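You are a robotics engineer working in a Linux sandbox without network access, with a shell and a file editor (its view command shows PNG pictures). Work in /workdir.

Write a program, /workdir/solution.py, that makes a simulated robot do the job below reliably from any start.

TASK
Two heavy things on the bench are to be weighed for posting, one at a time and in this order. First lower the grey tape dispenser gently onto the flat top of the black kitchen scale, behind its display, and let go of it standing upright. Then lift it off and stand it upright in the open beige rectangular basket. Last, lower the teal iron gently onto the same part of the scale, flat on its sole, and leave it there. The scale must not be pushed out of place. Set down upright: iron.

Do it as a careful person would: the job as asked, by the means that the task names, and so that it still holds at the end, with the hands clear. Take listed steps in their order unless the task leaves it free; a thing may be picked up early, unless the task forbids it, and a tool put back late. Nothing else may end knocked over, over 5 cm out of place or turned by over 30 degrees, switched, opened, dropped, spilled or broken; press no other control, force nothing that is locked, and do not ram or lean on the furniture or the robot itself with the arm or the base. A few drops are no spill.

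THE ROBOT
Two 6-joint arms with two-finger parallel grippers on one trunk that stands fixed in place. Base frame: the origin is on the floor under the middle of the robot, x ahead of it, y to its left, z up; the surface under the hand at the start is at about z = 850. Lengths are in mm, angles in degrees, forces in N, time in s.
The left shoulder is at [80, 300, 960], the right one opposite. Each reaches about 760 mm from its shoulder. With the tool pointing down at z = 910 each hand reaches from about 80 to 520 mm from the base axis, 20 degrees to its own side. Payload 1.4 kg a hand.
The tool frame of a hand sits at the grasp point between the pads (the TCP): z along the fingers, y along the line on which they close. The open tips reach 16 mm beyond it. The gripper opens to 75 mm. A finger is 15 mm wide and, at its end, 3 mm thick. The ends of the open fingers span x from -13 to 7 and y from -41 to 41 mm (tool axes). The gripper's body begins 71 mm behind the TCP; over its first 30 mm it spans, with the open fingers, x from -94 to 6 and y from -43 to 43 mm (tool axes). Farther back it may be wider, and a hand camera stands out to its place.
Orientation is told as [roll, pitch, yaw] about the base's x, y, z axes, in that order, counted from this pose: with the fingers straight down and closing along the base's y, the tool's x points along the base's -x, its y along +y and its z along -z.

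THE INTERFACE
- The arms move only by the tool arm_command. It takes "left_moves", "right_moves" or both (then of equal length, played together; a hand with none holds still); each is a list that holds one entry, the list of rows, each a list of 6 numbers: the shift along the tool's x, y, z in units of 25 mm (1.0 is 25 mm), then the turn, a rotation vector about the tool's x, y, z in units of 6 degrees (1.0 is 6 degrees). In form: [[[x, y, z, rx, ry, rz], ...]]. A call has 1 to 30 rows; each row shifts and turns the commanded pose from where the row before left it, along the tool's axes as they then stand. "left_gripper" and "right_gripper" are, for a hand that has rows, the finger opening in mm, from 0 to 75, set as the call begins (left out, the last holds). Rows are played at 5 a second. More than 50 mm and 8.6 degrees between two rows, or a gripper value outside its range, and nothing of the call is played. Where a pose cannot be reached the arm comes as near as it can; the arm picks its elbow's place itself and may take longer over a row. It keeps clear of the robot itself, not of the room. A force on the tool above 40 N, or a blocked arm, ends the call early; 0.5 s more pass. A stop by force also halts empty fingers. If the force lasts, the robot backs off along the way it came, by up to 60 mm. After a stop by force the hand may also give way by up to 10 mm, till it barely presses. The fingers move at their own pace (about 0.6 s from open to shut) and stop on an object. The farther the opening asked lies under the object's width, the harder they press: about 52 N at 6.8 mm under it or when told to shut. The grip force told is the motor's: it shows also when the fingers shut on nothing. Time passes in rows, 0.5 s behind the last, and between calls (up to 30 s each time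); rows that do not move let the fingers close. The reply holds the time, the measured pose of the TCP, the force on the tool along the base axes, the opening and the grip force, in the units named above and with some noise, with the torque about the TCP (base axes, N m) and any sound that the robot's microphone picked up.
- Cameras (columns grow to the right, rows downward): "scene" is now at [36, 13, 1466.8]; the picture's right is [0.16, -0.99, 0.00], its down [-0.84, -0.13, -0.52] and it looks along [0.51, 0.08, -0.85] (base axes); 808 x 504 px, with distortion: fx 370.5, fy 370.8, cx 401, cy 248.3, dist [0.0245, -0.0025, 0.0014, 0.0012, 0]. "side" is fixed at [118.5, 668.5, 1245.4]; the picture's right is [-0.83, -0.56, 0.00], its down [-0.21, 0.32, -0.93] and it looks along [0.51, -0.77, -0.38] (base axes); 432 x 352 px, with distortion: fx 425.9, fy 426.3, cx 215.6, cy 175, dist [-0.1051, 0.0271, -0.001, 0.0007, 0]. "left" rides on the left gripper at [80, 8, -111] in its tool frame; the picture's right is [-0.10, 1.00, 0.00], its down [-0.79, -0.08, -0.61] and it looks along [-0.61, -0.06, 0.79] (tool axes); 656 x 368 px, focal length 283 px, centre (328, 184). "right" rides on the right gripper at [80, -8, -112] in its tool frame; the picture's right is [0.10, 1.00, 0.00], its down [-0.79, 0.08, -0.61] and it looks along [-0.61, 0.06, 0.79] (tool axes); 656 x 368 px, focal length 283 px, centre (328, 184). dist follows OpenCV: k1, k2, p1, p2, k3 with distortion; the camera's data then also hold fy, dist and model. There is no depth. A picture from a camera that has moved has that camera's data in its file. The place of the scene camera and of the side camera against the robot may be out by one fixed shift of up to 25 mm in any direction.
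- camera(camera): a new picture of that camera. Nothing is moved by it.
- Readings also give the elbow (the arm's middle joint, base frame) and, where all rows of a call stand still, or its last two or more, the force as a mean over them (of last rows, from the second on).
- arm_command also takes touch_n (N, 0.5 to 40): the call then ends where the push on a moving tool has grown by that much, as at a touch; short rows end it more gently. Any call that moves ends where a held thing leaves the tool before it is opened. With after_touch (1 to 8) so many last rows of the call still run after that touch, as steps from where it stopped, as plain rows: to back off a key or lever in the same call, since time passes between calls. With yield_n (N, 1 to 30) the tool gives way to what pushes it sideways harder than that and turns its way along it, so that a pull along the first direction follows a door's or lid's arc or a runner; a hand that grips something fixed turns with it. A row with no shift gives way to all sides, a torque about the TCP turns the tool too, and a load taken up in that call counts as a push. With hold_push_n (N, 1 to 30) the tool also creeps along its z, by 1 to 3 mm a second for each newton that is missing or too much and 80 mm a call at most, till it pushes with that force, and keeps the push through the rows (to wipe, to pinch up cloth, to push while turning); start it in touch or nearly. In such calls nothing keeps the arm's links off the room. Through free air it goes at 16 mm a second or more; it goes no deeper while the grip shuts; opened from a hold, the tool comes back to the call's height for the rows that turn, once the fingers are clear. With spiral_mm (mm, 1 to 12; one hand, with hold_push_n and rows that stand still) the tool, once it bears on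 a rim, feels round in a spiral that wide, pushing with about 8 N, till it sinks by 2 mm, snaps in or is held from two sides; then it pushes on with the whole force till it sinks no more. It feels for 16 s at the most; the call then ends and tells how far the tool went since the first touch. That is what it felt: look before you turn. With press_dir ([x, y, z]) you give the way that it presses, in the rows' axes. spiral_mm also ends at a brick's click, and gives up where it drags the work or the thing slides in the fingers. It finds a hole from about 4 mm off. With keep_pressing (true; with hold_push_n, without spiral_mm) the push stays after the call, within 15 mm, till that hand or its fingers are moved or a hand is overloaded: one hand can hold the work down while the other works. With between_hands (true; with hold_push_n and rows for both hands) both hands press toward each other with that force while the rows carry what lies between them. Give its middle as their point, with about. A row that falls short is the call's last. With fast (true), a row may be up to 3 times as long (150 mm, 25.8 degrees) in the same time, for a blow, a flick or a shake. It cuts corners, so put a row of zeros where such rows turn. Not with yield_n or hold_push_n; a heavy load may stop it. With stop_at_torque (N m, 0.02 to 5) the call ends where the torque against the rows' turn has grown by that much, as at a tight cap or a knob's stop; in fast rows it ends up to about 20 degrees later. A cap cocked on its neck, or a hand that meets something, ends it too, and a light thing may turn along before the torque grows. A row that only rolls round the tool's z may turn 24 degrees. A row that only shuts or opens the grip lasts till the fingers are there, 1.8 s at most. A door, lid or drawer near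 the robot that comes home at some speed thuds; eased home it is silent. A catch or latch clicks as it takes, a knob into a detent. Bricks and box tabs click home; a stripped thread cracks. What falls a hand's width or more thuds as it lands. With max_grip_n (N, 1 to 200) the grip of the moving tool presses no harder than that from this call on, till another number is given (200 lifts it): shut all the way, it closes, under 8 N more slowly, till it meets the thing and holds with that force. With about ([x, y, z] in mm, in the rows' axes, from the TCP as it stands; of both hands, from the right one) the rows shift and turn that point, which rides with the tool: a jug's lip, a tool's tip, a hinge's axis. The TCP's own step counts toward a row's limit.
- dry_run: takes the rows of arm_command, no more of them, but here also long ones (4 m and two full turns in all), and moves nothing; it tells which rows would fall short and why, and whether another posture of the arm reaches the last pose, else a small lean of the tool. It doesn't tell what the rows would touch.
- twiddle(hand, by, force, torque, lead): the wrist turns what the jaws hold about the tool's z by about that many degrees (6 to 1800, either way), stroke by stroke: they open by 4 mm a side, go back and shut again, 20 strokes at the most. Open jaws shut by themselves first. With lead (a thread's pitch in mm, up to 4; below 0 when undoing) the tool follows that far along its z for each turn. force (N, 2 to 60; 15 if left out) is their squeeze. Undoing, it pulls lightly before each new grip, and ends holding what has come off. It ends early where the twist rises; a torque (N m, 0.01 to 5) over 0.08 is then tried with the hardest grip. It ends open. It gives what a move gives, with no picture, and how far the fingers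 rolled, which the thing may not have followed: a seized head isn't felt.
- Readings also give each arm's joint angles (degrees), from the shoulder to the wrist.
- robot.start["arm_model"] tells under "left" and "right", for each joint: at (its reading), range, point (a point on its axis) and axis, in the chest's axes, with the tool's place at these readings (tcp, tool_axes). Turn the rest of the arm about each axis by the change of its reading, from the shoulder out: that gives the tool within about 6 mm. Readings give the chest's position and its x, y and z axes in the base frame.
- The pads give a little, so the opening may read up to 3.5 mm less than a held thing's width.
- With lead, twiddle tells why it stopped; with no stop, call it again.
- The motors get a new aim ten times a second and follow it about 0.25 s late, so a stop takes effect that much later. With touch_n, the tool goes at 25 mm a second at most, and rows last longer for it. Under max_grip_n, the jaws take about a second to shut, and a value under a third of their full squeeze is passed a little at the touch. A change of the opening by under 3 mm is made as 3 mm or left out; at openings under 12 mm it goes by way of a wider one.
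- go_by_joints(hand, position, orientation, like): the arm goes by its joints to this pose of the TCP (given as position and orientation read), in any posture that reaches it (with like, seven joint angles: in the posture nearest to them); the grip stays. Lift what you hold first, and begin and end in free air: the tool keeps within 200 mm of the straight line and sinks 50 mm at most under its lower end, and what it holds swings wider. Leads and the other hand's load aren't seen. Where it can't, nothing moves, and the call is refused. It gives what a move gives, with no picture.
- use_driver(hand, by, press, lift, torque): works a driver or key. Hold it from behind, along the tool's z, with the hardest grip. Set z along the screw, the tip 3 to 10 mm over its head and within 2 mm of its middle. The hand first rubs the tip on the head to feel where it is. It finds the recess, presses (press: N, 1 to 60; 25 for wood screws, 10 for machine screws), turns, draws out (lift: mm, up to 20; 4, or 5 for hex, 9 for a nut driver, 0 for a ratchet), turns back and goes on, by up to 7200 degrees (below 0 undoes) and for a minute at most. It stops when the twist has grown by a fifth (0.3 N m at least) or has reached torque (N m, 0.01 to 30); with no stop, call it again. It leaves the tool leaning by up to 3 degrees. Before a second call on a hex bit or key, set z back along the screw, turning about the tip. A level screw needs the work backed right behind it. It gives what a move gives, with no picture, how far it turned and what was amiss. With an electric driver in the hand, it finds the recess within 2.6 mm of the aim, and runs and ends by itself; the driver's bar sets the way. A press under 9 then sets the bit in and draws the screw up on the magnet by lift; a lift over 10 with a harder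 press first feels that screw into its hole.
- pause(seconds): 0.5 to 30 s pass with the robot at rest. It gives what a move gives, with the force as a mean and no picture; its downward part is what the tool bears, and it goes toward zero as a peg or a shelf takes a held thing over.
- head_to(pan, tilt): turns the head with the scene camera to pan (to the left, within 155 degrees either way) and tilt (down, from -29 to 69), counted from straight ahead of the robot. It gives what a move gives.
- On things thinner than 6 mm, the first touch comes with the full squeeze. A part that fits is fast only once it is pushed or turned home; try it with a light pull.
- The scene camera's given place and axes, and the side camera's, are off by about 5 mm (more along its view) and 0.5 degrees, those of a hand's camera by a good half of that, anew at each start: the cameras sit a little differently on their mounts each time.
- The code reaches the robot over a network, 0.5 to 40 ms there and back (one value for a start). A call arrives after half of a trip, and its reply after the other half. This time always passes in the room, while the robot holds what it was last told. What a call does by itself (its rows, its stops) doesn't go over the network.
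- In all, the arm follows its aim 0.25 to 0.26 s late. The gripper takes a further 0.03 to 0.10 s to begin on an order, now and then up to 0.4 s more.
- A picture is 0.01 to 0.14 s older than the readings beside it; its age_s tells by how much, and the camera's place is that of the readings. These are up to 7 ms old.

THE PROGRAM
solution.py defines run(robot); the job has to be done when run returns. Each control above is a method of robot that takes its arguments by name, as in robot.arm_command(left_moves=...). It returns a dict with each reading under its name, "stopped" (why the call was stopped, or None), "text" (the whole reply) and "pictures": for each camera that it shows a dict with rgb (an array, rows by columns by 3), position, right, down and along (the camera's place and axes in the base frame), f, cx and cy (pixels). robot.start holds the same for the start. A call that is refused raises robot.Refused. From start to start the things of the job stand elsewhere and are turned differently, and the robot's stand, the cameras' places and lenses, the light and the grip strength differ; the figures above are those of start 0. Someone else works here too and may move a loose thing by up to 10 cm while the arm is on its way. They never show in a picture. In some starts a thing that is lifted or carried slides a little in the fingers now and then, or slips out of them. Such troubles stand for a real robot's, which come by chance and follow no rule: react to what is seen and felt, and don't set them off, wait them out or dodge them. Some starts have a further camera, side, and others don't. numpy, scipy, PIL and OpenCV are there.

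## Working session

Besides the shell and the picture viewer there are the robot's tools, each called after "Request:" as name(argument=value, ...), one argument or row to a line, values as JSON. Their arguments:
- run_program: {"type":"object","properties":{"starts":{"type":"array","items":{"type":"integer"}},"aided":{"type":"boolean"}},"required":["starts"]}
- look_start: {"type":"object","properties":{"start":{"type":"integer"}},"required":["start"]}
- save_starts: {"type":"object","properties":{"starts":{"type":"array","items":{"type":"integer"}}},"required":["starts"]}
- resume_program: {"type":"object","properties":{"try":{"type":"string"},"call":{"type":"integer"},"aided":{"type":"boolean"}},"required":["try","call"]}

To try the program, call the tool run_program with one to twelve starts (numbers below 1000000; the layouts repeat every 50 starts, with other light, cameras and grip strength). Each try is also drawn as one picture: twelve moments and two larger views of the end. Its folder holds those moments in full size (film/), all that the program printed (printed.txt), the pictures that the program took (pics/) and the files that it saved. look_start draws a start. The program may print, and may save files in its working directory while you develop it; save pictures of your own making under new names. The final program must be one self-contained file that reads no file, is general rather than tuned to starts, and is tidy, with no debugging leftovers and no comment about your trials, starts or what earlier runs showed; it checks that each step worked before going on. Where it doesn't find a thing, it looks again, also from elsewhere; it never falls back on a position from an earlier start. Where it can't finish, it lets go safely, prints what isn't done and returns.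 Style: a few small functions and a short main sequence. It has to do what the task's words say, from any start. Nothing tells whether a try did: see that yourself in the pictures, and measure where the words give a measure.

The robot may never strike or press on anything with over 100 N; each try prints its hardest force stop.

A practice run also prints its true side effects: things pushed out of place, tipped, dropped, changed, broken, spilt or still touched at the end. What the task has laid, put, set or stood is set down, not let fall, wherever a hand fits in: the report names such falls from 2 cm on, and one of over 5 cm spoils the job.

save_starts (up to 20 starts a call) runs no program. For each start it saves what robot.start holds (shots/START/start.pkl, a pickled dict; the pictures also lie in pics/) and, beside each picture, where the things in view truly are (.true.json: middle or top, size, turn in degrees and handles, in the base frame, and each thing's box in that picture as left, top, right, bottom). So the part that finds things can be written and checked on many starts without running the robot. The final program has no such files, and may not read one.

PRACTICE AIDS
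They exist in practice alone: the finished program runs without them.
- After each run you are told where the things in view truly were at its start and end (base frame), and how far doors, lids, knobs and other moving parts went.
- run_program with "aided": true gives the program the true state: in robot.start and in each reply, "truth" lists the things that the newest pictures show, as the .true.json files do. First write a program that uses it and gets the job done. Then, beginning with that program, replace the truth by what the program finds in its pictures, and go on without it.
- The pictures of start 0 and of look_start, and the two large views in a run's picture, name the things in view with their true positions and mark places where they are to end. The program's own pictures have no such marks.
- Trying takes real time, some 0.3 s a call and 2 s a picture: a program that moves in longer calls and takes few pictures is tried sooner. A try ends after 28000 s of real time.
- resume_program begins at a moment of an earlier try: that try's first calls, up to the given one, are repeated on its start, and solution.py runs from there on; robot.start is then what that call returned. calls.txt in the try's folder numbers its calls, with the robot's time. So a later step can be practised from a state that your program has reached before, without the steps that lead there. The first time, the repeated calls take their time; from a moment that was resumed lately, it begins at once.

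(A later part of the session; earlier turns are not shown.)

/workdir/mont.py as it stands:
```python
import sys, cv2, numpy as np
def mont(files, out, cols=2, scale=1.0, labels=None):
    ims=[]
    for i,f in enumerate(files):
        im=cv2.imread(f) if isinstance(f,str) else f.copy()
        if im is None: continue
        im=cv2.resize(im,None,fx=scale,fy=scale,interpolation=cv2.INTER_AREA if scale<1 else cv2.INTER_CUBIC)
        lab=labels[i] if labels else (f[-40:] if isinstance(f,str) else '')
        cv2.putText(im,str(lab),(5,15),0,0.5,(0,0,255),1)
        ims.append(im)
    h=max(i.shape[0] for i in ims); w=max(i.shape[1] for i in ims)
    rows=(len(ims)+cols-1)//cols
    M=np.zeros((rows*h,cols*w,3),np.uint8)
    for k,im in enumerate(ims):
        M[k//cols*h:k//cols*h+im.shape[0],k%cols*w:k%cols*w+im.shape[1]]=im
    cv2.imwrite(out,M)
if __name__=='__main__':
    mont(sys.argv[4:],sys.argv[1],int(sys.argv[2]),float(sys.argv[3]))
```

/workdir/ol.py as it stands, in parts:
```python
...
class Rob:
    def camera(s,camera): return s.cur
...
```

```bash
cd /workdir && cat src/job.py
```

```text
from arm import *
# ---------------------------------------------------------------- the job

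SIGNS = {'left': 1, 'right': -1}
PARKING = {side: standing(250, 520 * sign, 1080, 50 * sign) @ turn('y', -20) @ DOWN for side, sign in SIGNS.items()}
LOOKOUTS = {side: standing(280, 210 * sign, 1080, -18 * sign) @ turn('y', -17) @ DOWN for side, sign in SIGNS.items()}
HEAD_POSES = ((-5, 50), (15, 42), (-28, 55))
STEPS = (('dispenser', ['scale', 'basket']), ('dispenser', ['basket']), ('iron', ['scale']))


def report(trouble):
    print(f'Trouble: {trouble}.')


def park(arm):
    """Rise straight out from between the things, and go aside."""
    height = arm.pose[2, 3]
    if height < 1050:
        arm.move(*(lifted(arm.side, arm.pose, z - height, range(0, 41, 5)) for z in (max(height, 1000), 1050)), step=20)
    arm.travel(PARKING[arm.side])
    arm.check(arm.aim_at(PARKING[arm.side]))


def examine(arm, name):
    """Look with the empty hand; the things around the named one show how the hand truly stands."""
    view, tracker = arm.look(), arm.tracker
    tracker.observe_fingers(view, arm.opening)
    seen = {other: tracker.observe(view, other) for other in without(tracker.places, name)}
    before, score = tracker.places[name], .4
    if name in FOOTPRINTS and not stands_on('basket', name, tracker.places):
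        score = tracker.review(view, name, tracker.rivals(name, before))
        print('      review', tracker.reviewed) if tracker.reviewed[3] or score < .7 else 0  # DEBUG
    moved = gap(tracker.places[name], before)[0] > 20 or score < .3
    matched = tracker.observe(view, name) or (seen.get('basket') if stands_on('basket', name, tracker.places) else score > .5)
    note('examine ' + name, tracker, arm, view)  # DEBUG
    if moved or not matched:
        raise Trouble(f'the {name} is not where it was')


def check_hold(arm, name):
    """Look at how the thing sits in the hand; returns how well each of the other things was seen at its place."""
    if not arm.holding:
        raise Trouble(f'the {name} is not in the hand')
    view, tracker = arm.look(), arm.tracker
    before = arm.grip  # DEBUG
    tracker.correct(view)
    arm.hold = arm.hold or Hold(view, SHAPES[name], arm.pose, arm.grip, arm.opening)
    arm.grip = arm.hold.grip_in(view, arm.pose)
    tracker.put(name, arm.pose @ inv(arm.grip), 0)
    seen = {other: tracker.observe(view, other) for other in without(tracker.places, name)}
    tracker.put(name, arm.pose @ inv(arm.grip), 0)
    tracker.debug = (name, *arm.hold.debug)  # DEBUG
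    note('held ' + name, tracker, arm, view, before, seen=seen)  # DEBUG
    return seen


def clasp(arm, origin, grip):
    """Move in on a thing at `origin` and shut the fingers; if they meet a wider part under the grip, try a little higher."""
    way = [origin @ grip @ shift(z=-25), origin @ grip]
    for _ in range(3):
        arm.reach(*way, step=10)
        arm.grip = inv(origin) @ arm.pose
        arm.fingers(0)
        if arm.opening < arm.width + WIDTH_SLACK:
            return
        print('   !! wide', arm.opening, arm.grip[:3, 3])  # DEBUG
        arm.grip, way = None, [shift(z=3) @ way[-1]]
        arm.fingers(75)


def take(arm, name, grip):
    """Close in on a thing, looking twice, and grip it; returns where it stood."""
    places = arm.tracker.places
    arm.travel(standoff(arm.side, places[name] @ grip, 130, places))
    examine(arm, name)
    arm.move(standoff(arm.side, places[name] @ grip, 60, places), step=20)
    examine(arm, name)
    origin, arm.width = places[name], width_at(name, grip)
    clasp(arm, origin, grip)
    check_hold(arm, name)
    return origin


def lift(arm, name, T):
    """Take up the weight of the held thing and raise the tool to T."""
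    weight, centre = WEIGHTS[name]
    arm.bear(weight * np.r_[1, apply(inv(arm.grip), [centre])[0]], 4)
    arm.move(T, step=12)
    check_hold(arm, name)


def carry(arm, head, name, support, spot):
    """Lift the held thing, take it over a spot of the support, and make sure that the support is still there."""
    places = arm.tracker.places

    def way():
        return carry_way(arm.side, name, arm.grip, places[name], place_of(support, places) @ spot, without(places, name))
    lift(arm, name, way()[0])
    poses = way()
    if support == 'basket':
        poses[-1] = basket_entry(arm.side, arm.grip, places[support] @ spot)[0]
    arm.move(*poses, step=25)
    note('over', arm.tracker, arm, goal=poses[-1])  # DEBUG
    if not check_hold(arm, name).get(support, True) and arm.tracker.observe(head.look(), support) == 0:
        raise Trouble(f'the {support} is not where it was')


def enter_basket(arm, name, spot):
    """Bring the held thing down past the rim; if it comes down on the rim, lift it, look and try again."""
    for margin in (0, 7, 14):
        way = basket_entry(arm.side, arm.grip, arm.tracker.places['basket'] @ spot, margin)
        arm.reach(way[0], step=8)
        note('above', arm.tracker, arm, goal=way[0])  # DEBUG
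        arm.move(*way[1:], step=7)
        note('in', arm.tracker, arm, goal=way[-1])  # DEBUG
        if arm.pose[2, 3] < way[-1][2, 3] + 8:
            return
        arm.move(way[0], step=8)
        check_hold(arm, name)
    raise Trouble(f'the {name} does not go into the basket')


def lower(arm, T):
    """Lower the tool through the pose T till something stops it, and hand the weight over."""
    for depth in range(6, 120, 8):
        arm.move(shift(z=-depth) @ T, step=4)
        if arm.pose[2, 3] > T[2, 3] - depth + 3:
            break
    note('touch', arm.tracker, arm, goal=T)  # DEBUG
    arm.bear(NO_LOAD, 10)
    note('borne', arm.tracker, arm, goal=T)  # DEBUG


def deliver(arm, head, name, support, spot):
    """Stand the held thing on a spot of the support (or of the bench)."""
    if support == 'basket' and stands_on(support, name, arm.tracker.places):
        lift(arm, name, shift(z=15) @ arm.pose)
    else:
        carry(arm, head, name, support, spot)
        if support == 'basket':
            enter_basket(arm, name, spot)
    T = drawn_in(arm.side, place_of(support, arm.tracker.places) @ spot @ arm.grip)
    arm.reach(shift(z=10) @ T, step=10)
    note('near', arm.tracker, arm, goal=shift(z=10) @ T)  # DEBUG
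    lower(arm, T)
    if not arm.holding:
        raise Trouble(f'the {name} is not in the hand')


def let_go(arm, name):
    """Open the hand, draw it back and park it."""
    tracker = arm.tracker
    arm.relax()
    if arm.grip is not None:
        place = resting(name, arm.pose @ inv(arm.grip), tracker.places)
        tracker.put(name, place, rest_doubt(place))
    note('relaxed', tracker, arm, goal=arm.pose)  # DEBUG
    arm.grip = arm.hold = None
    arm.fingers(75)
    near, far = (standoff(arm.side, arm.pose, back, tracker.places) for back in (60, 130))
    arm.move(shift(z=6) @ arm.pose @ shift(z=-20), shift(z=15) @ near, far, step=15)
    park(arm)


def put_back(arm, head, name, support, spot):
    """After a mishap, return the held thing to its old spot, or set it down where it is if that is inside the basket."""
    check_hold(arm, name)
    if in_basket(shift(z=-25) @ arm.tracker.places[name], arm.tracker.places):
        lower(arm, arm.pose)
    else:
        deliver(arm, head, name, support, spot)


def move_thing(arm, head, name, grip, support, spot):
    """Take a thing to a spot of the support, or back if that fails; returns whether it was the hand that set it down."""
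    places = arm.tracker.places
    spot = inv(place_of(support, places)) @ spot
    try:
        origin = take(arm, name, grip)
        source = support_at(origin, places)
        origin = inv(place_of(source, places)) @ origin
        try:
            deliver(arm, head, name, support, spot)
        except Trouble as trouble:
            report(trouble)
            put_back(arm, head, name, source, origin)
    except Trouble as trouble:
        report(trouble)
        if arm.grip is not None and arm.opening > 10:
            lower(arm, arm.pose)
    finally:
        set_down = arm.holding
        let_go(arm, name)
    return set_down


def plan_leg(arms, name, supports):
    """The arm, grip, support and spot for the next move; a thing that stands awkwardly is first turned on the bench."""
    places = arms['left'].tracker.places

    def route(side, *supports):
        return best_route(side, name, places, [(support, *SPOTS[support](name, places)) for support in supports])
    risk, grip, spot, side = min(((*route(side, *supports), side) for side in arms), key=lambda plan: plan[0])
    arm = arms[side]
    if risk > 1.2 and name == 'dispenser' and not support_at(places[name], places):
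        detour = min(((*route(side, None, *supports), side) for side in arms), key=lambda plan: plan[0])
        if detour[0] < risk - .3:
            print('PLAN turn', round(risk, 2), round(detour[0], 2), detour[1][:3, 3], round(180 - lean_of(detour[1])))  # DEBUG
            return arms[detour[3]], detour[1], None, detour[2]
    if supports[0] == 'basket':
        for back in (200, 130):
            arm.travel(standoff(side, shift(z=20) @ spot @ grip, back, places))
            examine(arm, 'basket')
        risk, grip, spot = route(side, *supports)
    local = inv(places[supports[0]]) @ spot  # DEBUG
    print('PLAN', side, name, supports, round(risk, 2), grip[:3, 3], round(180 - lean_of(grip)), 'spot', local[:2, 3], round(yaw_of(local)))  # DEBUG
    return arm, grip, supports[0], spot


def stands_well(name, support, places):
    """Whether a thing stands upright in the basket, or on the middle of the scale's pan."""
    local = inv(places[support]) @ places[name]
    return stands_on(support, name, places) and (support == 'basket' or np.hypot(local[0, 3] - PAN_MIDDLE, local[1, 3]) < 25)


def bring(arms, head, name, supports):
    """Stand a thing on the first of the supports, so that it can go on to the others."""
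    for _ in range(10):
        try:
            arm, grip, support, spot = plan_leg(arms, name, supports)
            set_down = move_thing(arm, head, name, grip, support, spot)
        except Trouble as trouble:
            report(trouble)
            set_down = False
            for arm in arms.values():
                park(arm)
        head.survey(['scale', 'basket', name])
        if set_down and stands_well(name, supports[0], head.tracker.places):
            return
    raise Trouble(f'the {name} could not be stood on the {supports[0]}')


class Head:
    """The scene camera."""

    def __init__(self, robot, tracker, arms):
        self.robot, self.tracker, self.arms = robot, tracker, arms

    def look(self):
        """A picture with the arms masked."""
        view = View(self.robot.camera(camera='scene')['pictures']['scene'])
        view.camera = 'scene'
        self.tracker.correct(view)
        view.hide([part for arm in self.arms.values() for part in arm.parts()], np.eye(4), 5)
        view.robot_mask = view.hidden.copy()
        return view

    def views(self):
        """Pictures of the bench: from the head, turned one way after another, and then from each hand."""
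        for pan, tilt in HEAD_POSES:
            self.robot.head_to(pan=pan, tilt=tilt)
            yield self.look()
        for arm in self.arms.values():
            arm.travel(LOOKOUTS[arm.side])
            view = arm.look()
            park(arm)
            yield view

    def survey(self, names):
        """Find the things anew, looking again for those that are not found."""
        for view in self.views():
            names = [name for name in names if not self.tracker.find(view, name)]
            note('survey', self.tracker, pose=view.pose)  # DEBUG
            if not names:
                return
        raise Trouble(f'the {names[0]} was not found')


def check_result(head, scale_before):
    """Make sure that what was done earlier still holds."""
    places = head.tracker.places
    head.survey(['dispenser'])
    if not stands_well('dispenser', 'basket', places):
        raise Trouble('the dispenser does not stand in the basket any more')
    if gap(places['scale'], scale_before)[0] > 30:
        raise Trouble('the scale is out of place')


def run(robot):
    tracker = Tracker()
    arms = {side: Arm(robot, side, tracker) for side in BASES}
    head = Head(robot, tracker, arms)
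    steps = list(STEPS)
    try:
        for arm in arms.values():
            park(arm)
        head.survey(['scale', 'basket', 'iron', 'dispenser'])
        scale_before = tracker.places['scale']
        while steps:
            bring(arms, head, *steps[0])
            steps.pop(0)
        check_result(head, scale_before)
    except (Trouble, robot.Refused) as trouble:
        report(trouble)
        for name, supports in steps:
            print(f'Not done: {name} to the {supports[0]}.')
```

View /workdir/runs/050_start30/film.png

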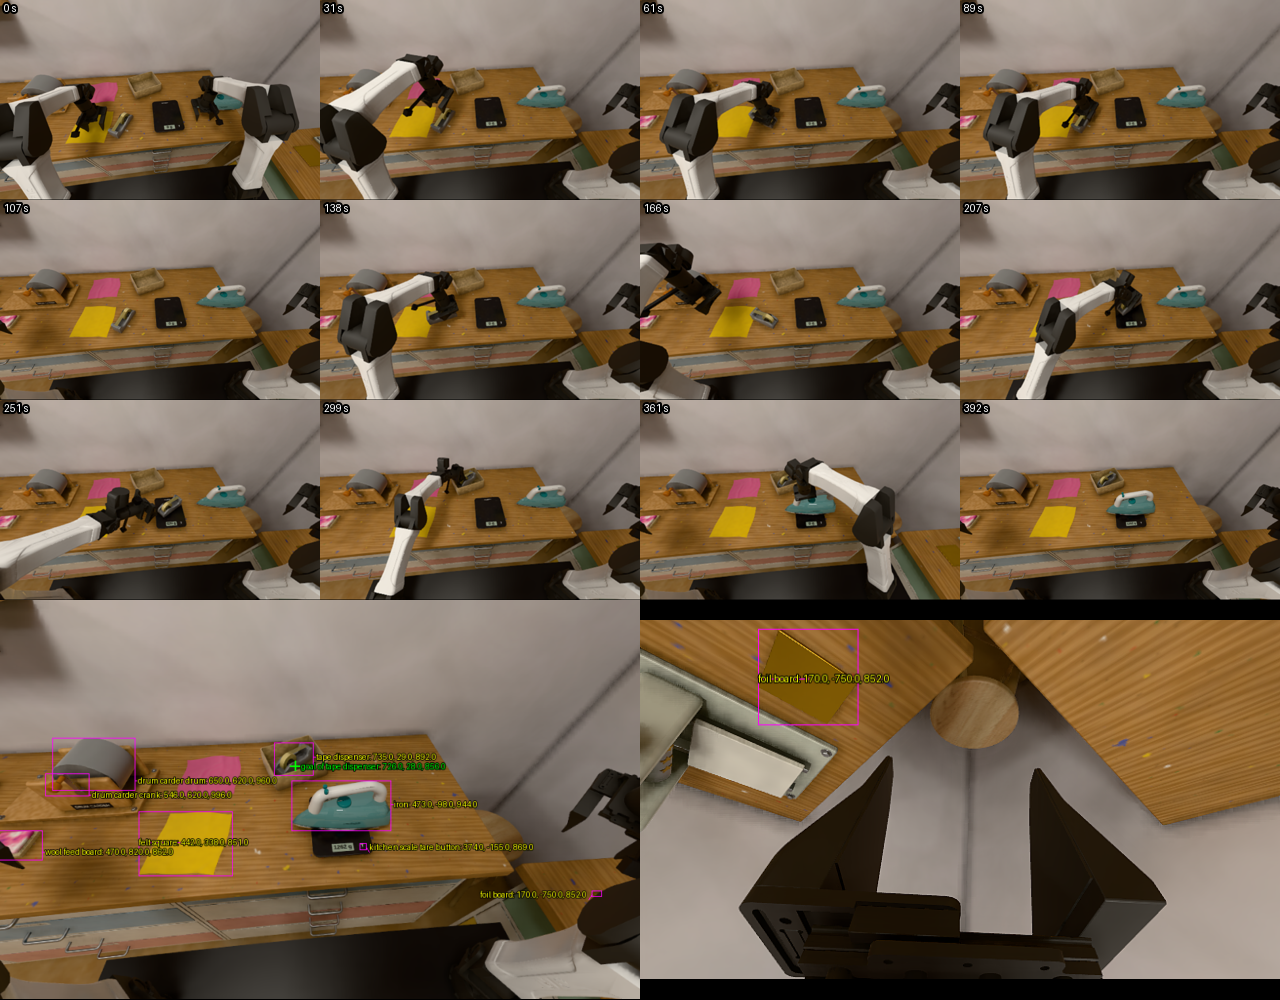

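```bash
cd /workdir && grep -n -i "stop\|block" runs/050_start30/calls.txt runs/050_start32/calls.txt | cut -c1-300; wc -l runs/050_start3?/calls.txt; head -5 runs/050_start30/calls.txt | cut -c1-300; cat src/arm.py
```

```text
  215 runs/050_start30/calls.txt
  167 runs/050_start31/calls.txt
  162 runs/050_start32/calls.txt
  143 runs/050_start33/calls.txt
  135 runs/050_start34/calls.txt
  174 runs/050_start35/calls.txt
  152 runs/050_start36/calls.txt
  189 runs/050_start37/calls.txt
  189 runs/050_start38/calls.txt
  201 runs/050_start39/calls.txt
 1727 total
1 4.4 s arm_command
2 8.1 s arm_command
3 8.8 s go_by_joints
4 13.0 s arm_command
5 16.7 s arm_command
from track import *
# ---------------------------------------------------------------- moving an arm

STIFFNESS = np.array([80, 80, 80, 10, 10, 10]) * 1000.0  # N mm per radian
FRICTION, FRICTION_PER_MM = np.array([.2, .1, .27, .42, .35, .3]), np.array([0, .0015, .0004, 0, 0, 0])  # degrees of lag
AIM_LOW = np.maximum(JOINT_LOW, [-999, -999, ELBOW_BEND + 6, -999, -999, -999])
NO_LOAD, MOST_LAG, WIDTH_SLACK = np.zeros(4), 58, 7


class Trouble(Exception):
    """A step did not work; the message says how."""


def tool_reading(reply, side):
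    angles = Rotation.from_euler('xyz', reply[side + '_orientation'], degrees=True)
    return frame(reply[side + '_position'], angles.as_rotvec()) @ DOWN


def paced(poses, step):
    """The poses for each row of each call that goes through `poses`, starting and ending softly, by about `step` mm a row."""
    gaps = np.array([gap(A, B) for A, B in zip(poses, poses[1:])])
    marks = np.r_[0, np.cumsum((gaps / (step, 1 + step / 7)).max(1) + 1e-6)]
    calls = int(marks[-1] / 17) + 1
    time = np.linspace(0, 1, int(1.4 * marks[-1] / calls) + 6)[1:]
    shares = np.r_[time - np.sin(2 * np.pi * time) / (2 * np.pi), 1]
    indices = np.interp((np.arange(calls)[:, None] + shares) * marks[-1] / calls, marks, np.arange(len(poses))) - 1e-9
    return [[blend(poses[int(i)], poses[int(i) + 1], i % 1) for i in call] for call in indices]


class Arm:
    """An arm with soft joints. Its rows lead the wanted pose by what load and friction will take away."""

    def __init__(self, robot, side, tracker):
        self.robot, self.side, self.tracker = robot, side, tracker
        self.read(robot.start)
        self.aim = tool_at(side, self.joints)
        self.mount = inv(self.aim) @ View(robot.start['pictures'][side]).told
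        self.load, self.grip, self.width, self.hold, self.woods = NO_LOAD, None, None, None, []

    def read(self, reply):
        """Take in the readings of a reply; returns why its call was stopped, or None."""
        self.joints = joints_for(self.side, tool_reading(reply, self.side))[0]
        self.opening, self.posture = reply[self.side + '_width'], list(reply[self.side + '_joint angles'])
        return reply['stopped']

    @property
    def holding(self):
        """Whether the fingers are shut on the part that they were meant to grip."""
        return self.grip is not None and abs(self.opening - self.width) < WIDTH_SLACK

    @property
    def pose(self):
        """Where the tool is believed to be."""
        return self.tracker.true_tool(self.side, self.joints)

    def sag(self, q, load):
        """Degrees that each joint gives under a load: a weight (N) and its moment arm times that weight (tool axes)."""
        moment = np.cross(tool_at(self.side, q)[:3, :3] @ load[1:], (0, 0, 1))
        return np.degrees(jacobian(self.side, q).T @ np.r_[0, 0, load[0], moment] / STIFFNESS)

    def check(self, reply):
        """Take in the reply to a move. After a stop, hold the arm where it is."""
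        stopped = self.read(reply)
        if self.load.any() and not self.holding:
            stopped = 'the held thing left the tool'
        if stopped:
            self.aim, self.load = tool_at(self.side, self.joints), self.load * ('left the tool' not in stopped)
            self.read(self.aim_at(tool_at(self.side, self.joints + self.sag(self.joints, self.load))))
            raise Trouble(stopped)

    def aim_at(self, T):
        """Command the pose T outright; rows only change the commanded pose."""
        angles = Rotation.from_matrix((T @ DOWN)[:3, :3]).as_euler('xyz', degrees=True)
        try:
            reply = self.robot.go_by_joints(hand=self.side, position=T[:3, 3].tolist(), orientation=angles.tolist(),
                                            like=self.posture)
        except self.robot.Refused:
            reply = self.send(self.rows_through([T])[:30])
        self.aim = T
        return reply

    def rows_through(self, aims):
        """Rows of arm_command that lead from the present aim through these."""
        way = [self.aim]
        for A, B in zip([self.aim, *aims], aims):
            pieces = int(max(np.array(gap(A, B)) / (49, 8.4))) + 1
            way += [blend(A, B, (piece + 1) / pieces) for piece in range(pieces)]
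        return [np.r_[step[:3, 3] / 25, np.degrees(rotvec(step)) / 6].tolist() for step in inv(way[:-1]) @ way[1:]]

    def send(self, rows, **options):
        try:
            return self.robot.arm_command(**{self.side + '_moves': [rows]}, **options)
        except self.robot.Refused as refusal:
            raise Trouble(f'a move was refused ({refusal})')

    def play(self, aims, **options):
        """Go through the aims by rows."""
        rows, self.aim = self.rows_through(aims), aims[-1]
        for first in range(0, len(rows), 30):
            self.check(self.send(rows[first:first + 30], **options))

    def stride(self, aims, step):
        """Go through the aims by the joints, about `step` mm at a time."""
        for aim in aims:
            if aim is aims[-1] or max(np.array(gap(self.aim, aim)) / (step, 1 + step / 7)) > .7:
                self.check(self.aim_at(aim))

    def follow(self, poses, load, step):
        """Go through the wanted poses, while the load changes over to `load`.

        Rows that end with the arm far behind its aim count as blocked, so a load that sags that much goes in short strides."""
        last = self.joints
        lead = joints_for(self.side, self.aim)[0] - last - self.sag(last, self.load)
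        aims = []
        for share, T in zip(np.arange(1, len(poses) + 1) / len(poses), poses):
            q = joints_for(self.side, reachable(self.side, T))[0] - np.degrees(self.tracker.errors[self.side])
            friction = FRICTION + FRICTION_PER_MM * np.hypot(*(T[:2, 3] - BASES[self.side][:2]))
            lead = np.clip(lead + 3 * (q - last), np.minimum(lead, -friction), np.maximum(lead, friction))
            sag = self.sag(q, self.load + share * (load - self.load))
            aims.append(tool_at(self.side, np.clip(q + lead + sag, AIM_LOW, JOINT_HIGH)))
            last = q
        self.load = load
        if load.any() and gap(aims[-1], tool_at(self.side, last))[0] > MOST_LAG:
            self.stride(aims, step)
        else:
            self.play(aims)

    def move(self, *poses, step):
        for call in paced([self.pose, *poses], step):
            self.follow(call, self.load, step)

    def reach(self, *poses, step):
        """Move, and make up for what the arm falls behind."""
        self.move(*poses, step=step)
        for _ in range(2):
            if max(np.array(gap(self.pose, poses[-1])) / (1.5, 1)) > 1:
                self.move(poses[-1], step=step)

    def bear(self, load, rows):
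        """Take up a load, or hand it over to a support, without moving."""
        self.follow([self.pose] * rows, load, 20)

    def relax(self):
        """Stop pushing on whatever the tool touches."""
        self.load = NO_LOAD
        self.play([blend(self.aim, tool_at(self.side, self.joints), share) for share in (.3, .7, 1)])

    def fingers(self, opening):
        self.play([self.aim] * 3, **{self.side + '_gripper': opening})

    def travel(self, T):
        """Take the empty hand to T by its joints, in an arc over the things on the bench."""
        begin, end = joints_for(self.side, self.pose)[0], joints_for(self.side, T)[0]
        shares = np.linspace(0, 1, 13)[1:, None]
        straight, arc = begin + shares * (end - begin), np.sin(np.pi * shares).clip(0) ** .7 * [0, -1, 0, 0, 0, 0]
        ways = [np.array([tool_at(self.side, q) for q in straight + height * arc]) for height in (0, 8, 16, 24, 32)]
        room = [min(45, clearance(apply(way[:-1], HAND_POINTS), self.tracker.places).min()) for way in ways]
        self.move(*ways[int(np.argmax(room))], step=40)

    def look(self):
        """A picture from the hand's camera, with the fingers masked."""
        view = View(self.robot.camera(camera=self.side)['pictures'][self.side], self.woods)
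        self.joints = view.joints = joints_for(self.side, view.told @ inv(self.mount))[0]
        view.camera = self.side
        view.hide(finger_parts(self.opening), view.told @ inv(self.mount), 8)
        view.robot_mask = view.hidden.copy()
        self.tracker.loosen(self.side, JOINT_PLAY)
        return view

    def parts(self):
        """The arm's shape in the base frame."""
        frames = link_frames(self.side, self.joints)
        links = [ball(A[:3, 3], 55) + ball(B[:3, 3], 48) for A, B in zip(frames[1:4], frames[2:5])]
        hand = np.vstack([apply(self.pose, GRIPPER_BODY), ball(frames[4][:3, 3], 45)])
        fingers = [apply(self.pose, part.points) for part in finger_parts(self.opening)]
        return [Part('', points) for points in links + [hand] + fingers]
```

```bash
cd /workdir && sed -n 1,75p runs/050_start30/calls.txt | tr '\n' ';'; echo; ls runs/050_start30/pics | grep png | head -20
```

```text
1 4.4 s arm_command;2 8.1 s arm_command;3 8.8 s go_by_joints;4 13.0 s arm_command;5 16.7 s arm_command;6 17.4 s go_by_joints;7 18.5 s head_to;8 18.5 s camera;9 31.4 s arm_command;10 31.4 s camera;11 35.0 s arm_command;12 35.0 s camera;13 39.4 s arm_command;14 40.7 s arm_command;15 40.7 s camera;16 42.8 s arm_command;17 45.5 s arm_command;18 45.5 s camera;19 50.4 s arm_command;20 54.7 s arm_command;21 54.8 s camera;22 57.9 s arm_command;23 59.6 s arm_command;24 61.4 s arm_command;25 64.1 s arm_command;26 66.6 s arm_command;27 67.3 s go_by_joints;28 67.3 s camera;29 69.3 s arm_command;30 72.0 s arm_command;31 72.1 s camera;32 76.9 s arm_command;33 81.2 s arm_command;34 81.2 s camera;35 84.5 s arm_command;36 86.2 s arm_command;37 88.9 s arm_command;38 91.4 s arm_command;39 92.5 s arm_command;40 94.3 s arm_command;41 98.4 s arm_command;42 100.7 s arm_command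;43 105.7 s arm_command;44 106.4 s go_by_joints;45 107.4 s head_to;46 107.4 s camera;47 116.0 s arm_command;48 116.0 s camera;49 119.3 s arm_command;50 119.3 s camera;51 123.5 s arm_command;52 125.2 s arm_command;53 127.0 s arm_command;54 128.3 s arm_command;55 128.3 s camera;56 130.3 s arm_command;57 133.0 s arm_command;58 133.0 s camera;59 138.0 s arm_command;60 142.3 s arm_command;61 142.3 s camera;62 145.5 s arm_command;63 148.2 s arm_command;64 150.7 s arm_command;65 151.8 s arm_command;66 153.5 s arm_command;67 158.1 s arm_command;68 160.6 s arm_command;69 165.8 s arm_command;70 170.9 s arm_command;71 171.6 s go_by_joints;72 172.6 s head_to;73 172.6 s camera;74 180.6 s arm_command;75 180.6 s camera;
000_left.png
000_right.png
000_scene.png
000_side.png
010_scene.png
013_left.png
015_left.png
019_left.png
023_left.png
027_left.png
036_left.png
040_left.png
044_left.png
060_scene.png
063_left.png
065_left.png
071_left.png
075_left.png
079_left.png
094_scene.png
```

View /workdir/runs/050_start32/film.png

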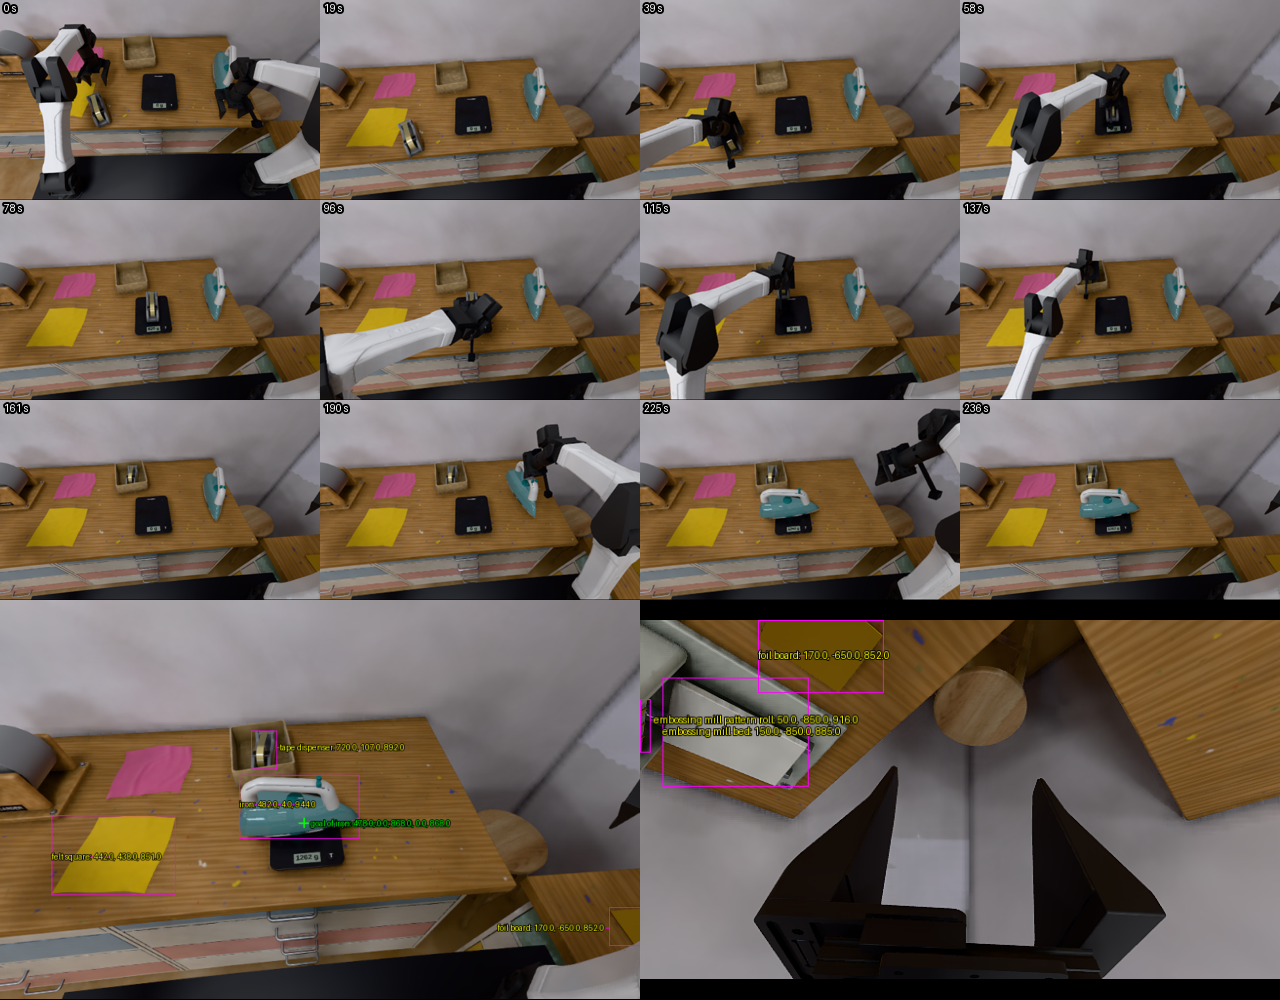

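View /workdir/runs/050_start37/film.png

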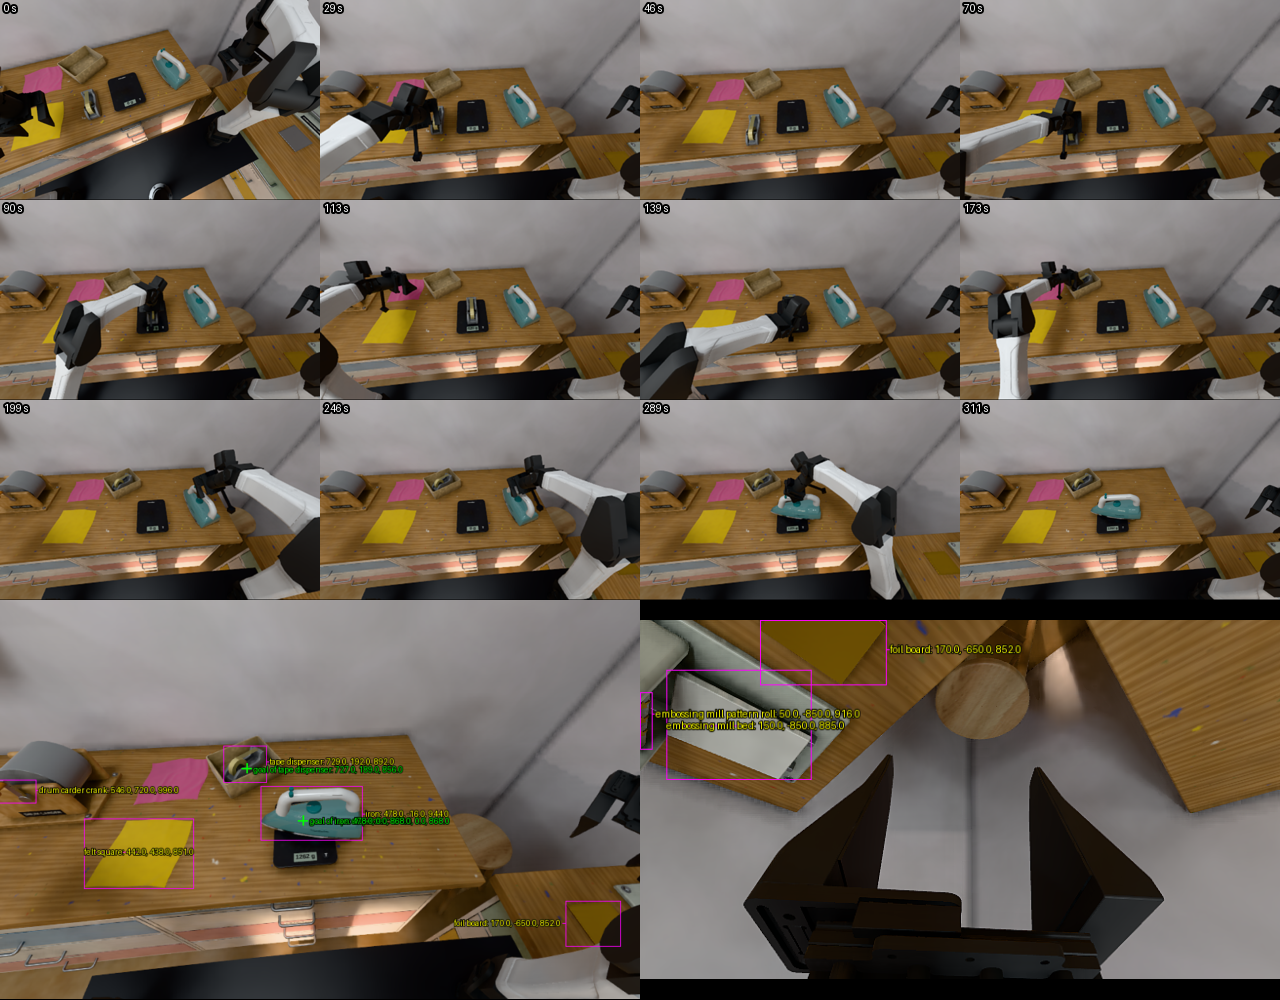

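```bash
cd /workdir && python mont.py tmp/m.png 3 0.65 runs/050_start30/pics/0{15,19,23,27,36,40,44,75,79}_left.png; cat runs/050_start32/calls.txt | tr '\n' ';' | sed 's/arm_command/A/g; s/go_by_joints/J/g; s/camera/C/g; s/ s / /g'
```

```text
1 4.4 A;2 8.6 A;3 9.3 J;4 13.6 A;5 17.3 A;6 18.0 J;7 19.1 head_to;8 19.1 C;9 31.1 A;10 31.1 C;11 34.6 A;12 34.6 C;13 38.9 A;14 40.6 A;15 41.9 A;16 41.9 C;17 43.9 A;18 46.6 A;19 46.6 C;20 52.1 A;21 52.1 C;22 54.9 A;23 56.6 A;24 58.3 A;25 61.0 A;26 63.6 A;27 64.7 A;28 66.0 A;29 70.1 A;30 72.4 A;31 78.3 A;32 79.1 J;33 80.1 head_to;34 80.1 C;35 88.4 A;36 88.4 C;37 90.7 A;38 90.8 C;39 95.9 A;40 95.9 C;41 99.2 A;42 99.2 C;43 103.3 A;44 105.0 A;45 106.3 A;46 106.3 C;47 108.4 A;48 109.1 J;49 109.9 J;50 110.6 J;51 111.3 J;52 111.3 C;53 112.5 J;54 113.2 J;55 114.0 J;56 114.7 J;57 115.4 J;58 116.2 J;59 117.0 J;60 117.8 J;61 118.6 J;62 119.4 J;63 120.2 J;64 121.0 J;65 121.8 J;66 122.5 J;67 122.5 C;68 123.8 J;69 124.5 J;70 125.2 J;71 125.9 J;72 126.6 J;73 127.4 J;74 128.1 J;75 128.8 J;76 129.6 J;77 130.3 J;78 131.0 J;79 131.8 J;80 132.5 J;81 133.2 J;82 133.9 J;83 134.6 J;84 136.8 A;85 137.6 J;86 137.6 C;87 138.7 J;88 139.4 J;89 140.1 J;90 140.8 J;91 141.5 J;92 144.0 A;93 145.1 A;94 146.4 A;95 150.5 A;96 153.4 A;97 159.2 A;98 159.9 J;99 160.9 head_to;100 160.9 C;101 167.8 A;102 167.8 C;103 171.2 A;104 171.3 C;105 175.6 A;106 177.3 A;107 179.0 A;108 180.5 A;109 180.5 C;110 181.7 J;111 182.4 J;112 183.1 J;113 183.8 J;114 184.5 J;115 185.3 J;116 186.0 J;117 186.7 J;118 186.7 C;119 187.9 J;120 188.6 J;121 189.3 J;122 190.0 J;123 190.8 J;124 191.5 J;125 192.2 J;126 192.9 J;127 193.7 J;128 194.4 J;129 195.1 J;130 195.8 J;131 196.5 J;132 197.3 J;133 198.0 J;134 198.7 J;135 199.5 J;136 200.2 J;137 201.0 J;138 201.8 J;139 202.5 J;140 203.3 J;141 203.3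 C;142 204.5 J;143 205.3 J;144 206.0 J;145 206.8 J;146 207.5 J;147 208.2 J;148 208.9 J;149 209.7 J;150 210.4 J;151 211.1 J;152 213.6 A;153 214.7 A;154 216.6 A;155 220.8 A;156 225.3 A;157 229.8 A;158 230.6 J;159 231.6 head_to;160 231.6 C;161 236.0 head_to;162 236.0 C;
```

View /workdir/tmp/m.png

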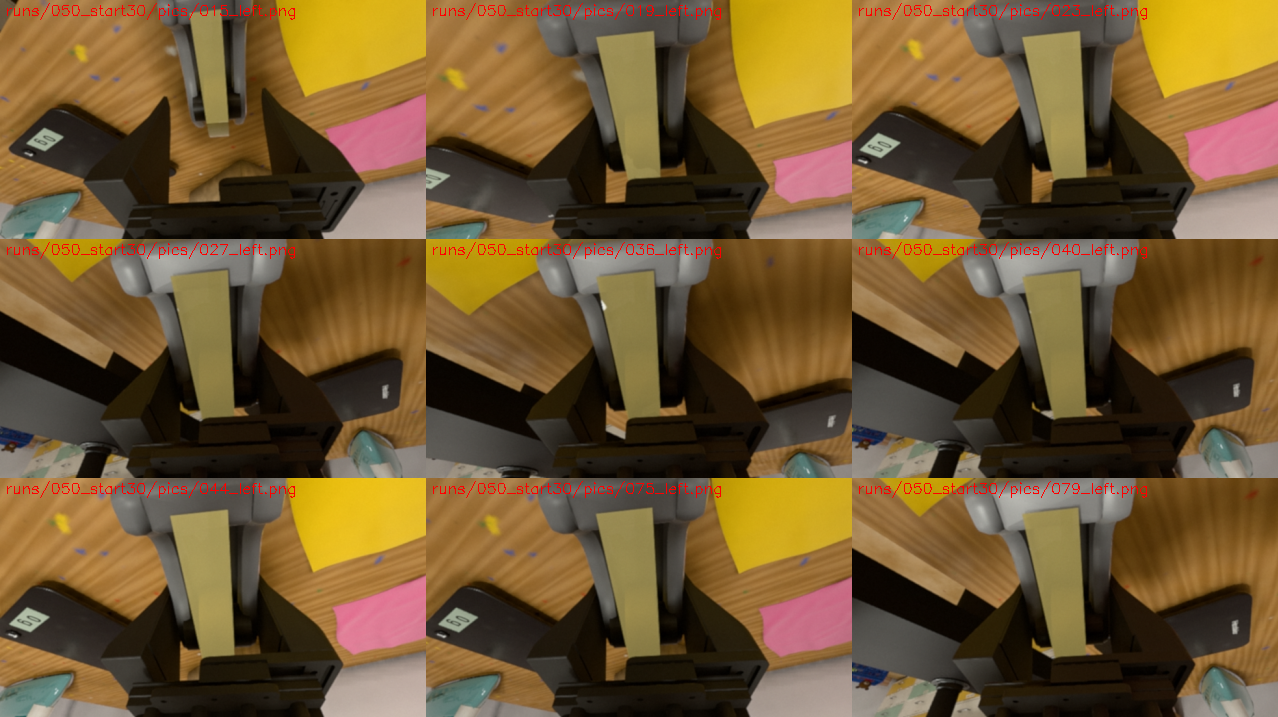

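```bash
cd /workdir && cat > solution.py <<'E'
import numpy as np
def run(robot):
    s = robot.start
    for k in ('t','left_position','left_orientation','left_ft_force','left_moment','left_joint angles','left_elbow','stopped'):
        print(k, s.get(k))
    r = robot.pause(seconds=.5)
    print(r['left_position'], r['left_ft_force'])
    robot.camera(camera='scene')
E
```

```text
(no output)
```

Request:
resume_program(
  try="050_start30",
  call=24,
)

```text
start 30: the program ran to its end; ended at 62 s after 2 calls; force stops 0; side effects: tape is still touched; picture: runs/051_start30/film.png
truly, at the start (base frame, mm): tape dispenser middle [422.0, 165.0, 886.0], turned -29.0 degrees; kitchen scale pan top [478.0, -100.0, 868.0], turned -90.0 degrees; scrap basket top [726.0, 28.0, 856.0], turned 110.0 degrees; iron middle [514.0, -422.0, 926.0], turned -89.0 degrees; felt square middle [442.0, 338.0, 851.0], its own corners [[350.0, 448.0, 851.0], [331.0, 252.0, 851.0], [528.0, 232.0, 852.0], [548.0, 428.0, 851.0]], 100% lying open; kitchen scale tare button middle [374.0, -155.0, 869.0], slid to -0.0 (shut 0.0, open 2.0); iron heat dial middle [514.0, -437.0, 929.0], turned to 0.0 degrees (shut 0.0, open 270.0); kitchen scale middle [460.0, -100.0, 859.0], turned -90.0 degrees; linen square middle [715.0, 336.0, 851.0], its own corners [[606.0, 433.0, 852.0], [615.0, 238.0, 851.0], [812.0, 246.0, 853.0], [803.0, 440.0, 853.0]], 100% lying open; tailors chalk drawer middle [536.0, -53.0, 688.0], slid to 0.0 (shut 0.0, open 382.0); drum carder crank middle [546.0, 620.0, 996.0], turned to 0.0 degrees (shut 0.0, open 360.0); drum carder drum middle [650.0, 620.0, 960.0], turned to 0.0 degrees (shut 0.0, open 360.0); scrap basket middle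 [726.0, 28.0, 885.0], turned 110.0 degrees
truly, at the end (base frame, mm): tape dispenser middle [425.0, 168.0, 894.0], turned -120.0 degrees; kitchen scale pan top [478.0, -100.0, 868.0], turned -90.0 degrees; scrap basket top [726.0, 28.0, 856.0], turned 110.0 degrees; iron middle [514.0, -422.0, 926.0], turned -89.0 degrees; felt square middle [442.0, 338.0, 851.0], its own corners [[350.0, 448.0, 851.0], [331.0, 252.0, 851.0], [528.0, 232.0, 852.0], [548.0, 428.0, 851.0]], 100% lying open; kitchen scale middle [460.0, -100.0, 859.0], turned -90.0 degrees; tailors chalk drawer middle [536.0, -53.0, 688.0], slid to 0.0 (shut 0.0, open 382.0); kitchen scale tare button middle [374.0, -155.0, 869.0], slid to -0.0 (shut 0.0, open 2.0); iron heat dial middle [514.0, -437.0, 929.0], turned to 0.0 degrees (shut 0.0, open 270.0); foil board middle [170.0, -750.0, 852.0], turned -180.0 degrees; scrap basket middle [726.0, 28.0, 885.0], turned 110.0 degrees; linen square middle [715.0, 336.0, 851.0], its own corners [[606.0, 433.0, 852.0], [615.0, 238.0, 851.0], [812.0, 246.0, 853.0], [803.0, 440.0, 853.0]], 100% lying open; embossing mill crank middle [50.0, -833.0, 1001.0], turned to 0.0 degrees (shut 0.0, open 1080.0); big beads drawer middle [536.0, -53.0, 510.0], slid to 0.0 (shut 0.0, open 382.0)
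truly, parts that move: kitchen scale tare button slides from 0 (shut) to 2 (open) mm: -0 at the start, -0 to -0 on the way, -0 at the end; iron heat dial turns from 0 (shut) to 270 (open) degrees: 0 at the start, 0 to 0 on the way, 0 at the end; tailors chalk drawer slides from 0 (shut) to 382 (open) mm: 0 at the start, 0 to 0 on the way, 0 at the end; drum carder crank turns from 0 (shut) to 360 (open) degrees: 0 at the start, 0 to 0 on the way, 0 at the end; drum carder drum turns from 0 (shut) to 360 (open) degrees: 0 at the start, 0 to 0 on the way, 0 at the end; big beads drawer slides from 0 (shut) to 382 (open) mm: 0 at the start, 0 to 0 on the way, 0 at the end; embossing mill crank turns from 0 (shut) to 1080 (open) degrees: 0 at the start, 0 to 0 on the way, 0 at the end
t 61.4
left_position [423.4, 163.7, 879.3]
left_orientation [0.3, -9.3, -119.2]
left_ft_force [1.1, -0.5, -6.9]
left_moment [-0.07, 0.02, 0.01]
left_joint angles [23.0, 27.9, 0.0, 91.7, 61.2, 80.7, -96.2]
left_elbow [192.0, 243.9, 1193.1]
stopped None
[423.4, 163.7, 879.4] [0.0, -0.7, -5.9]
```

Request:
resume_program(
  try="050_start30",
  call=25,
)

```text
start 30: the program ran to its end; ended at 65 s after 2 calls; force stops 0; side effects: tape is still touched; picture: runs/052_start30/film.png
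truly, at the start (base frame, mm): tape dispenser middle [422.0, 165.0, 886.0], turned -29.0 degrees; kitchen scale pan top [478.0, -100.0, 868.0], turned -90.0 degrees; scrap basket top [726.0, 28.0, 856.0], turned 110.0 degrees; iron middle [514.0, -422.0, 926.0], turned -89.0 degrees; felt square middle [442.0, 338.0, 851.0], its own corners [[350.0, 448.0, 851.0], [331.0, 252.0, 851.0], [528.0, 232.0, 852.0], [548.0, 428.0, 851.0]], 100% lying open; kitchen scale tare button middle [374.0, -155.0, 869.0], slid to -0.0 (shut 0.0, open 2.0); iron heat dial middle [514.0, -437.0, 929.0], turned to 0.0 degrees (shut 0.0, open 270.0); kitchen scale middle [460.0, -100.0, 859.0], turned -90.0 degrees; linen square middle [715.0, 336.0, 851.0], its own corners [[606.0, 433.0, 852.0], [615.0, 238.0, 851.0], [812.0, 246.0, 853.0], [803.0, 440.0, 853.0]], 100% lying open; tailors chalk drawer middle [536.0, -53.0, 688.0], slid to 0.0 (shut 0.0, open 382.0); drum carder crank middle [546.0, 620.0, 996.0], turned to 0.0 degrees (shut 0.0, open 360.0); drum carder drum middle [650.0, 620.0, 960.0], turned to 0.0 degrees (shut 0.0, open 360.0); scrap basket middle [726.0, 28.0, 885.0], turned 110.0 degrees
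truly, at the end (base frame, mm): tape dispenser middle [426.0, 168.0, 886.0], turned -120.0 degrees; kitchen scale pan top [478.0, -100.0, 868.0], turned -90.0 degrees; scrap basket top [726.0, 28.0, 856.0], turned 110.0 degrees; iron middle [514.0, -422.0, 926.0], turned -89.0 degrees; felt square middle [443.0, 337.0, 851.0], its own corners [[350.0, 448.0, 851.0], [332.0, 251.0, 851.0], [529.0, 232.0, 852.0], [548.0, 428.0, 851.0]], 100% lying open; kitchen scale middle [460.0, -100.0, 859.0], turned -90.0 degrees; tailors chalk drawer middle [536.0, -53.0, 688.0], slid to 0.0 (shut 0.0, open 382.0); kitchen scale tare button middle [374.0, -155.0, 869.0], slid to -0.0 (shut 0.0, open 2.0); iron heat dial middle [514.0, -437.0, 929.0], turned to 0.0 degrees (shut 0.0, open 270.0); foil board middle [170.0, -750.0, 852.0], turned -180.0 degrees; scrap basket middle [726.0, 28.0, 885.0], turned 110.0 degrees; linen square middle [715.0, 336.0, 851.0], its own corners [[606.0, 433.0, 852.0], [615.0, 238.0, 851.0], [812.0, 246.0, 853.0], [803.0, 440.0, 853.0]], 100% lying open; embossing mill crank middle [50.0, -833.0, 1001.0], turned to 0.0 degrees (shut 0.0, open 1080.0); big beads drawer middle [536.0, -53.0, 510.0], slid to 0.0 (shut 0.0, open 382.0)
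truly, parts that move: kitchen scale tare button slides from 0 (shut) to 2 (open) mm: -0 at the start, -0 to -0 on the way, -0 at the end; iron heat dial turns from 0 (shut) to 270 (open) degrees: 0 at the start, 0 to 0 on the way, 0 at the end; tailors chalk drawer slides from 0 (shut) to 382 (open) mm: 0 at the start, 0 to 0 on the way, 0 at the end; drum carder crank turns from 0 (shut) to 360 (open) degrees: 0 at the start, 0 to 0 on the way, 0 at the end; drum carder drum turns from 0 (shut) to 360 (open) degrees: 0 at the start, 0 to 0 on the way, 0 at the end; embossing mill crank turns from 0 (shut) to 1080 (open) degrees: 0 at the start, 0 to 0 on the way, 0 at the end; big beads drawer slides from 0 (shut) to 382 (open) mm: 0 at the start, 0 to 0 on the way, 0 at the end
t 64.1
left_position [424.1, 162.9, 870.9]
left_orientation [0.9, -9.0, -119.4]
left_ft_force [-0.4, 0.8, -1.0]
left_moment [-0.28, 0.08, -0.02]
left_joint angles [23.1, 28.0, 0.0, 93.5, 58.6, 80.9, -96.2]
left_elbow [193.0, 242.9, 1193.1]
stopped None
[424.1, 162.9, 870.9] [-1.5, 0.6, 0.0]
```

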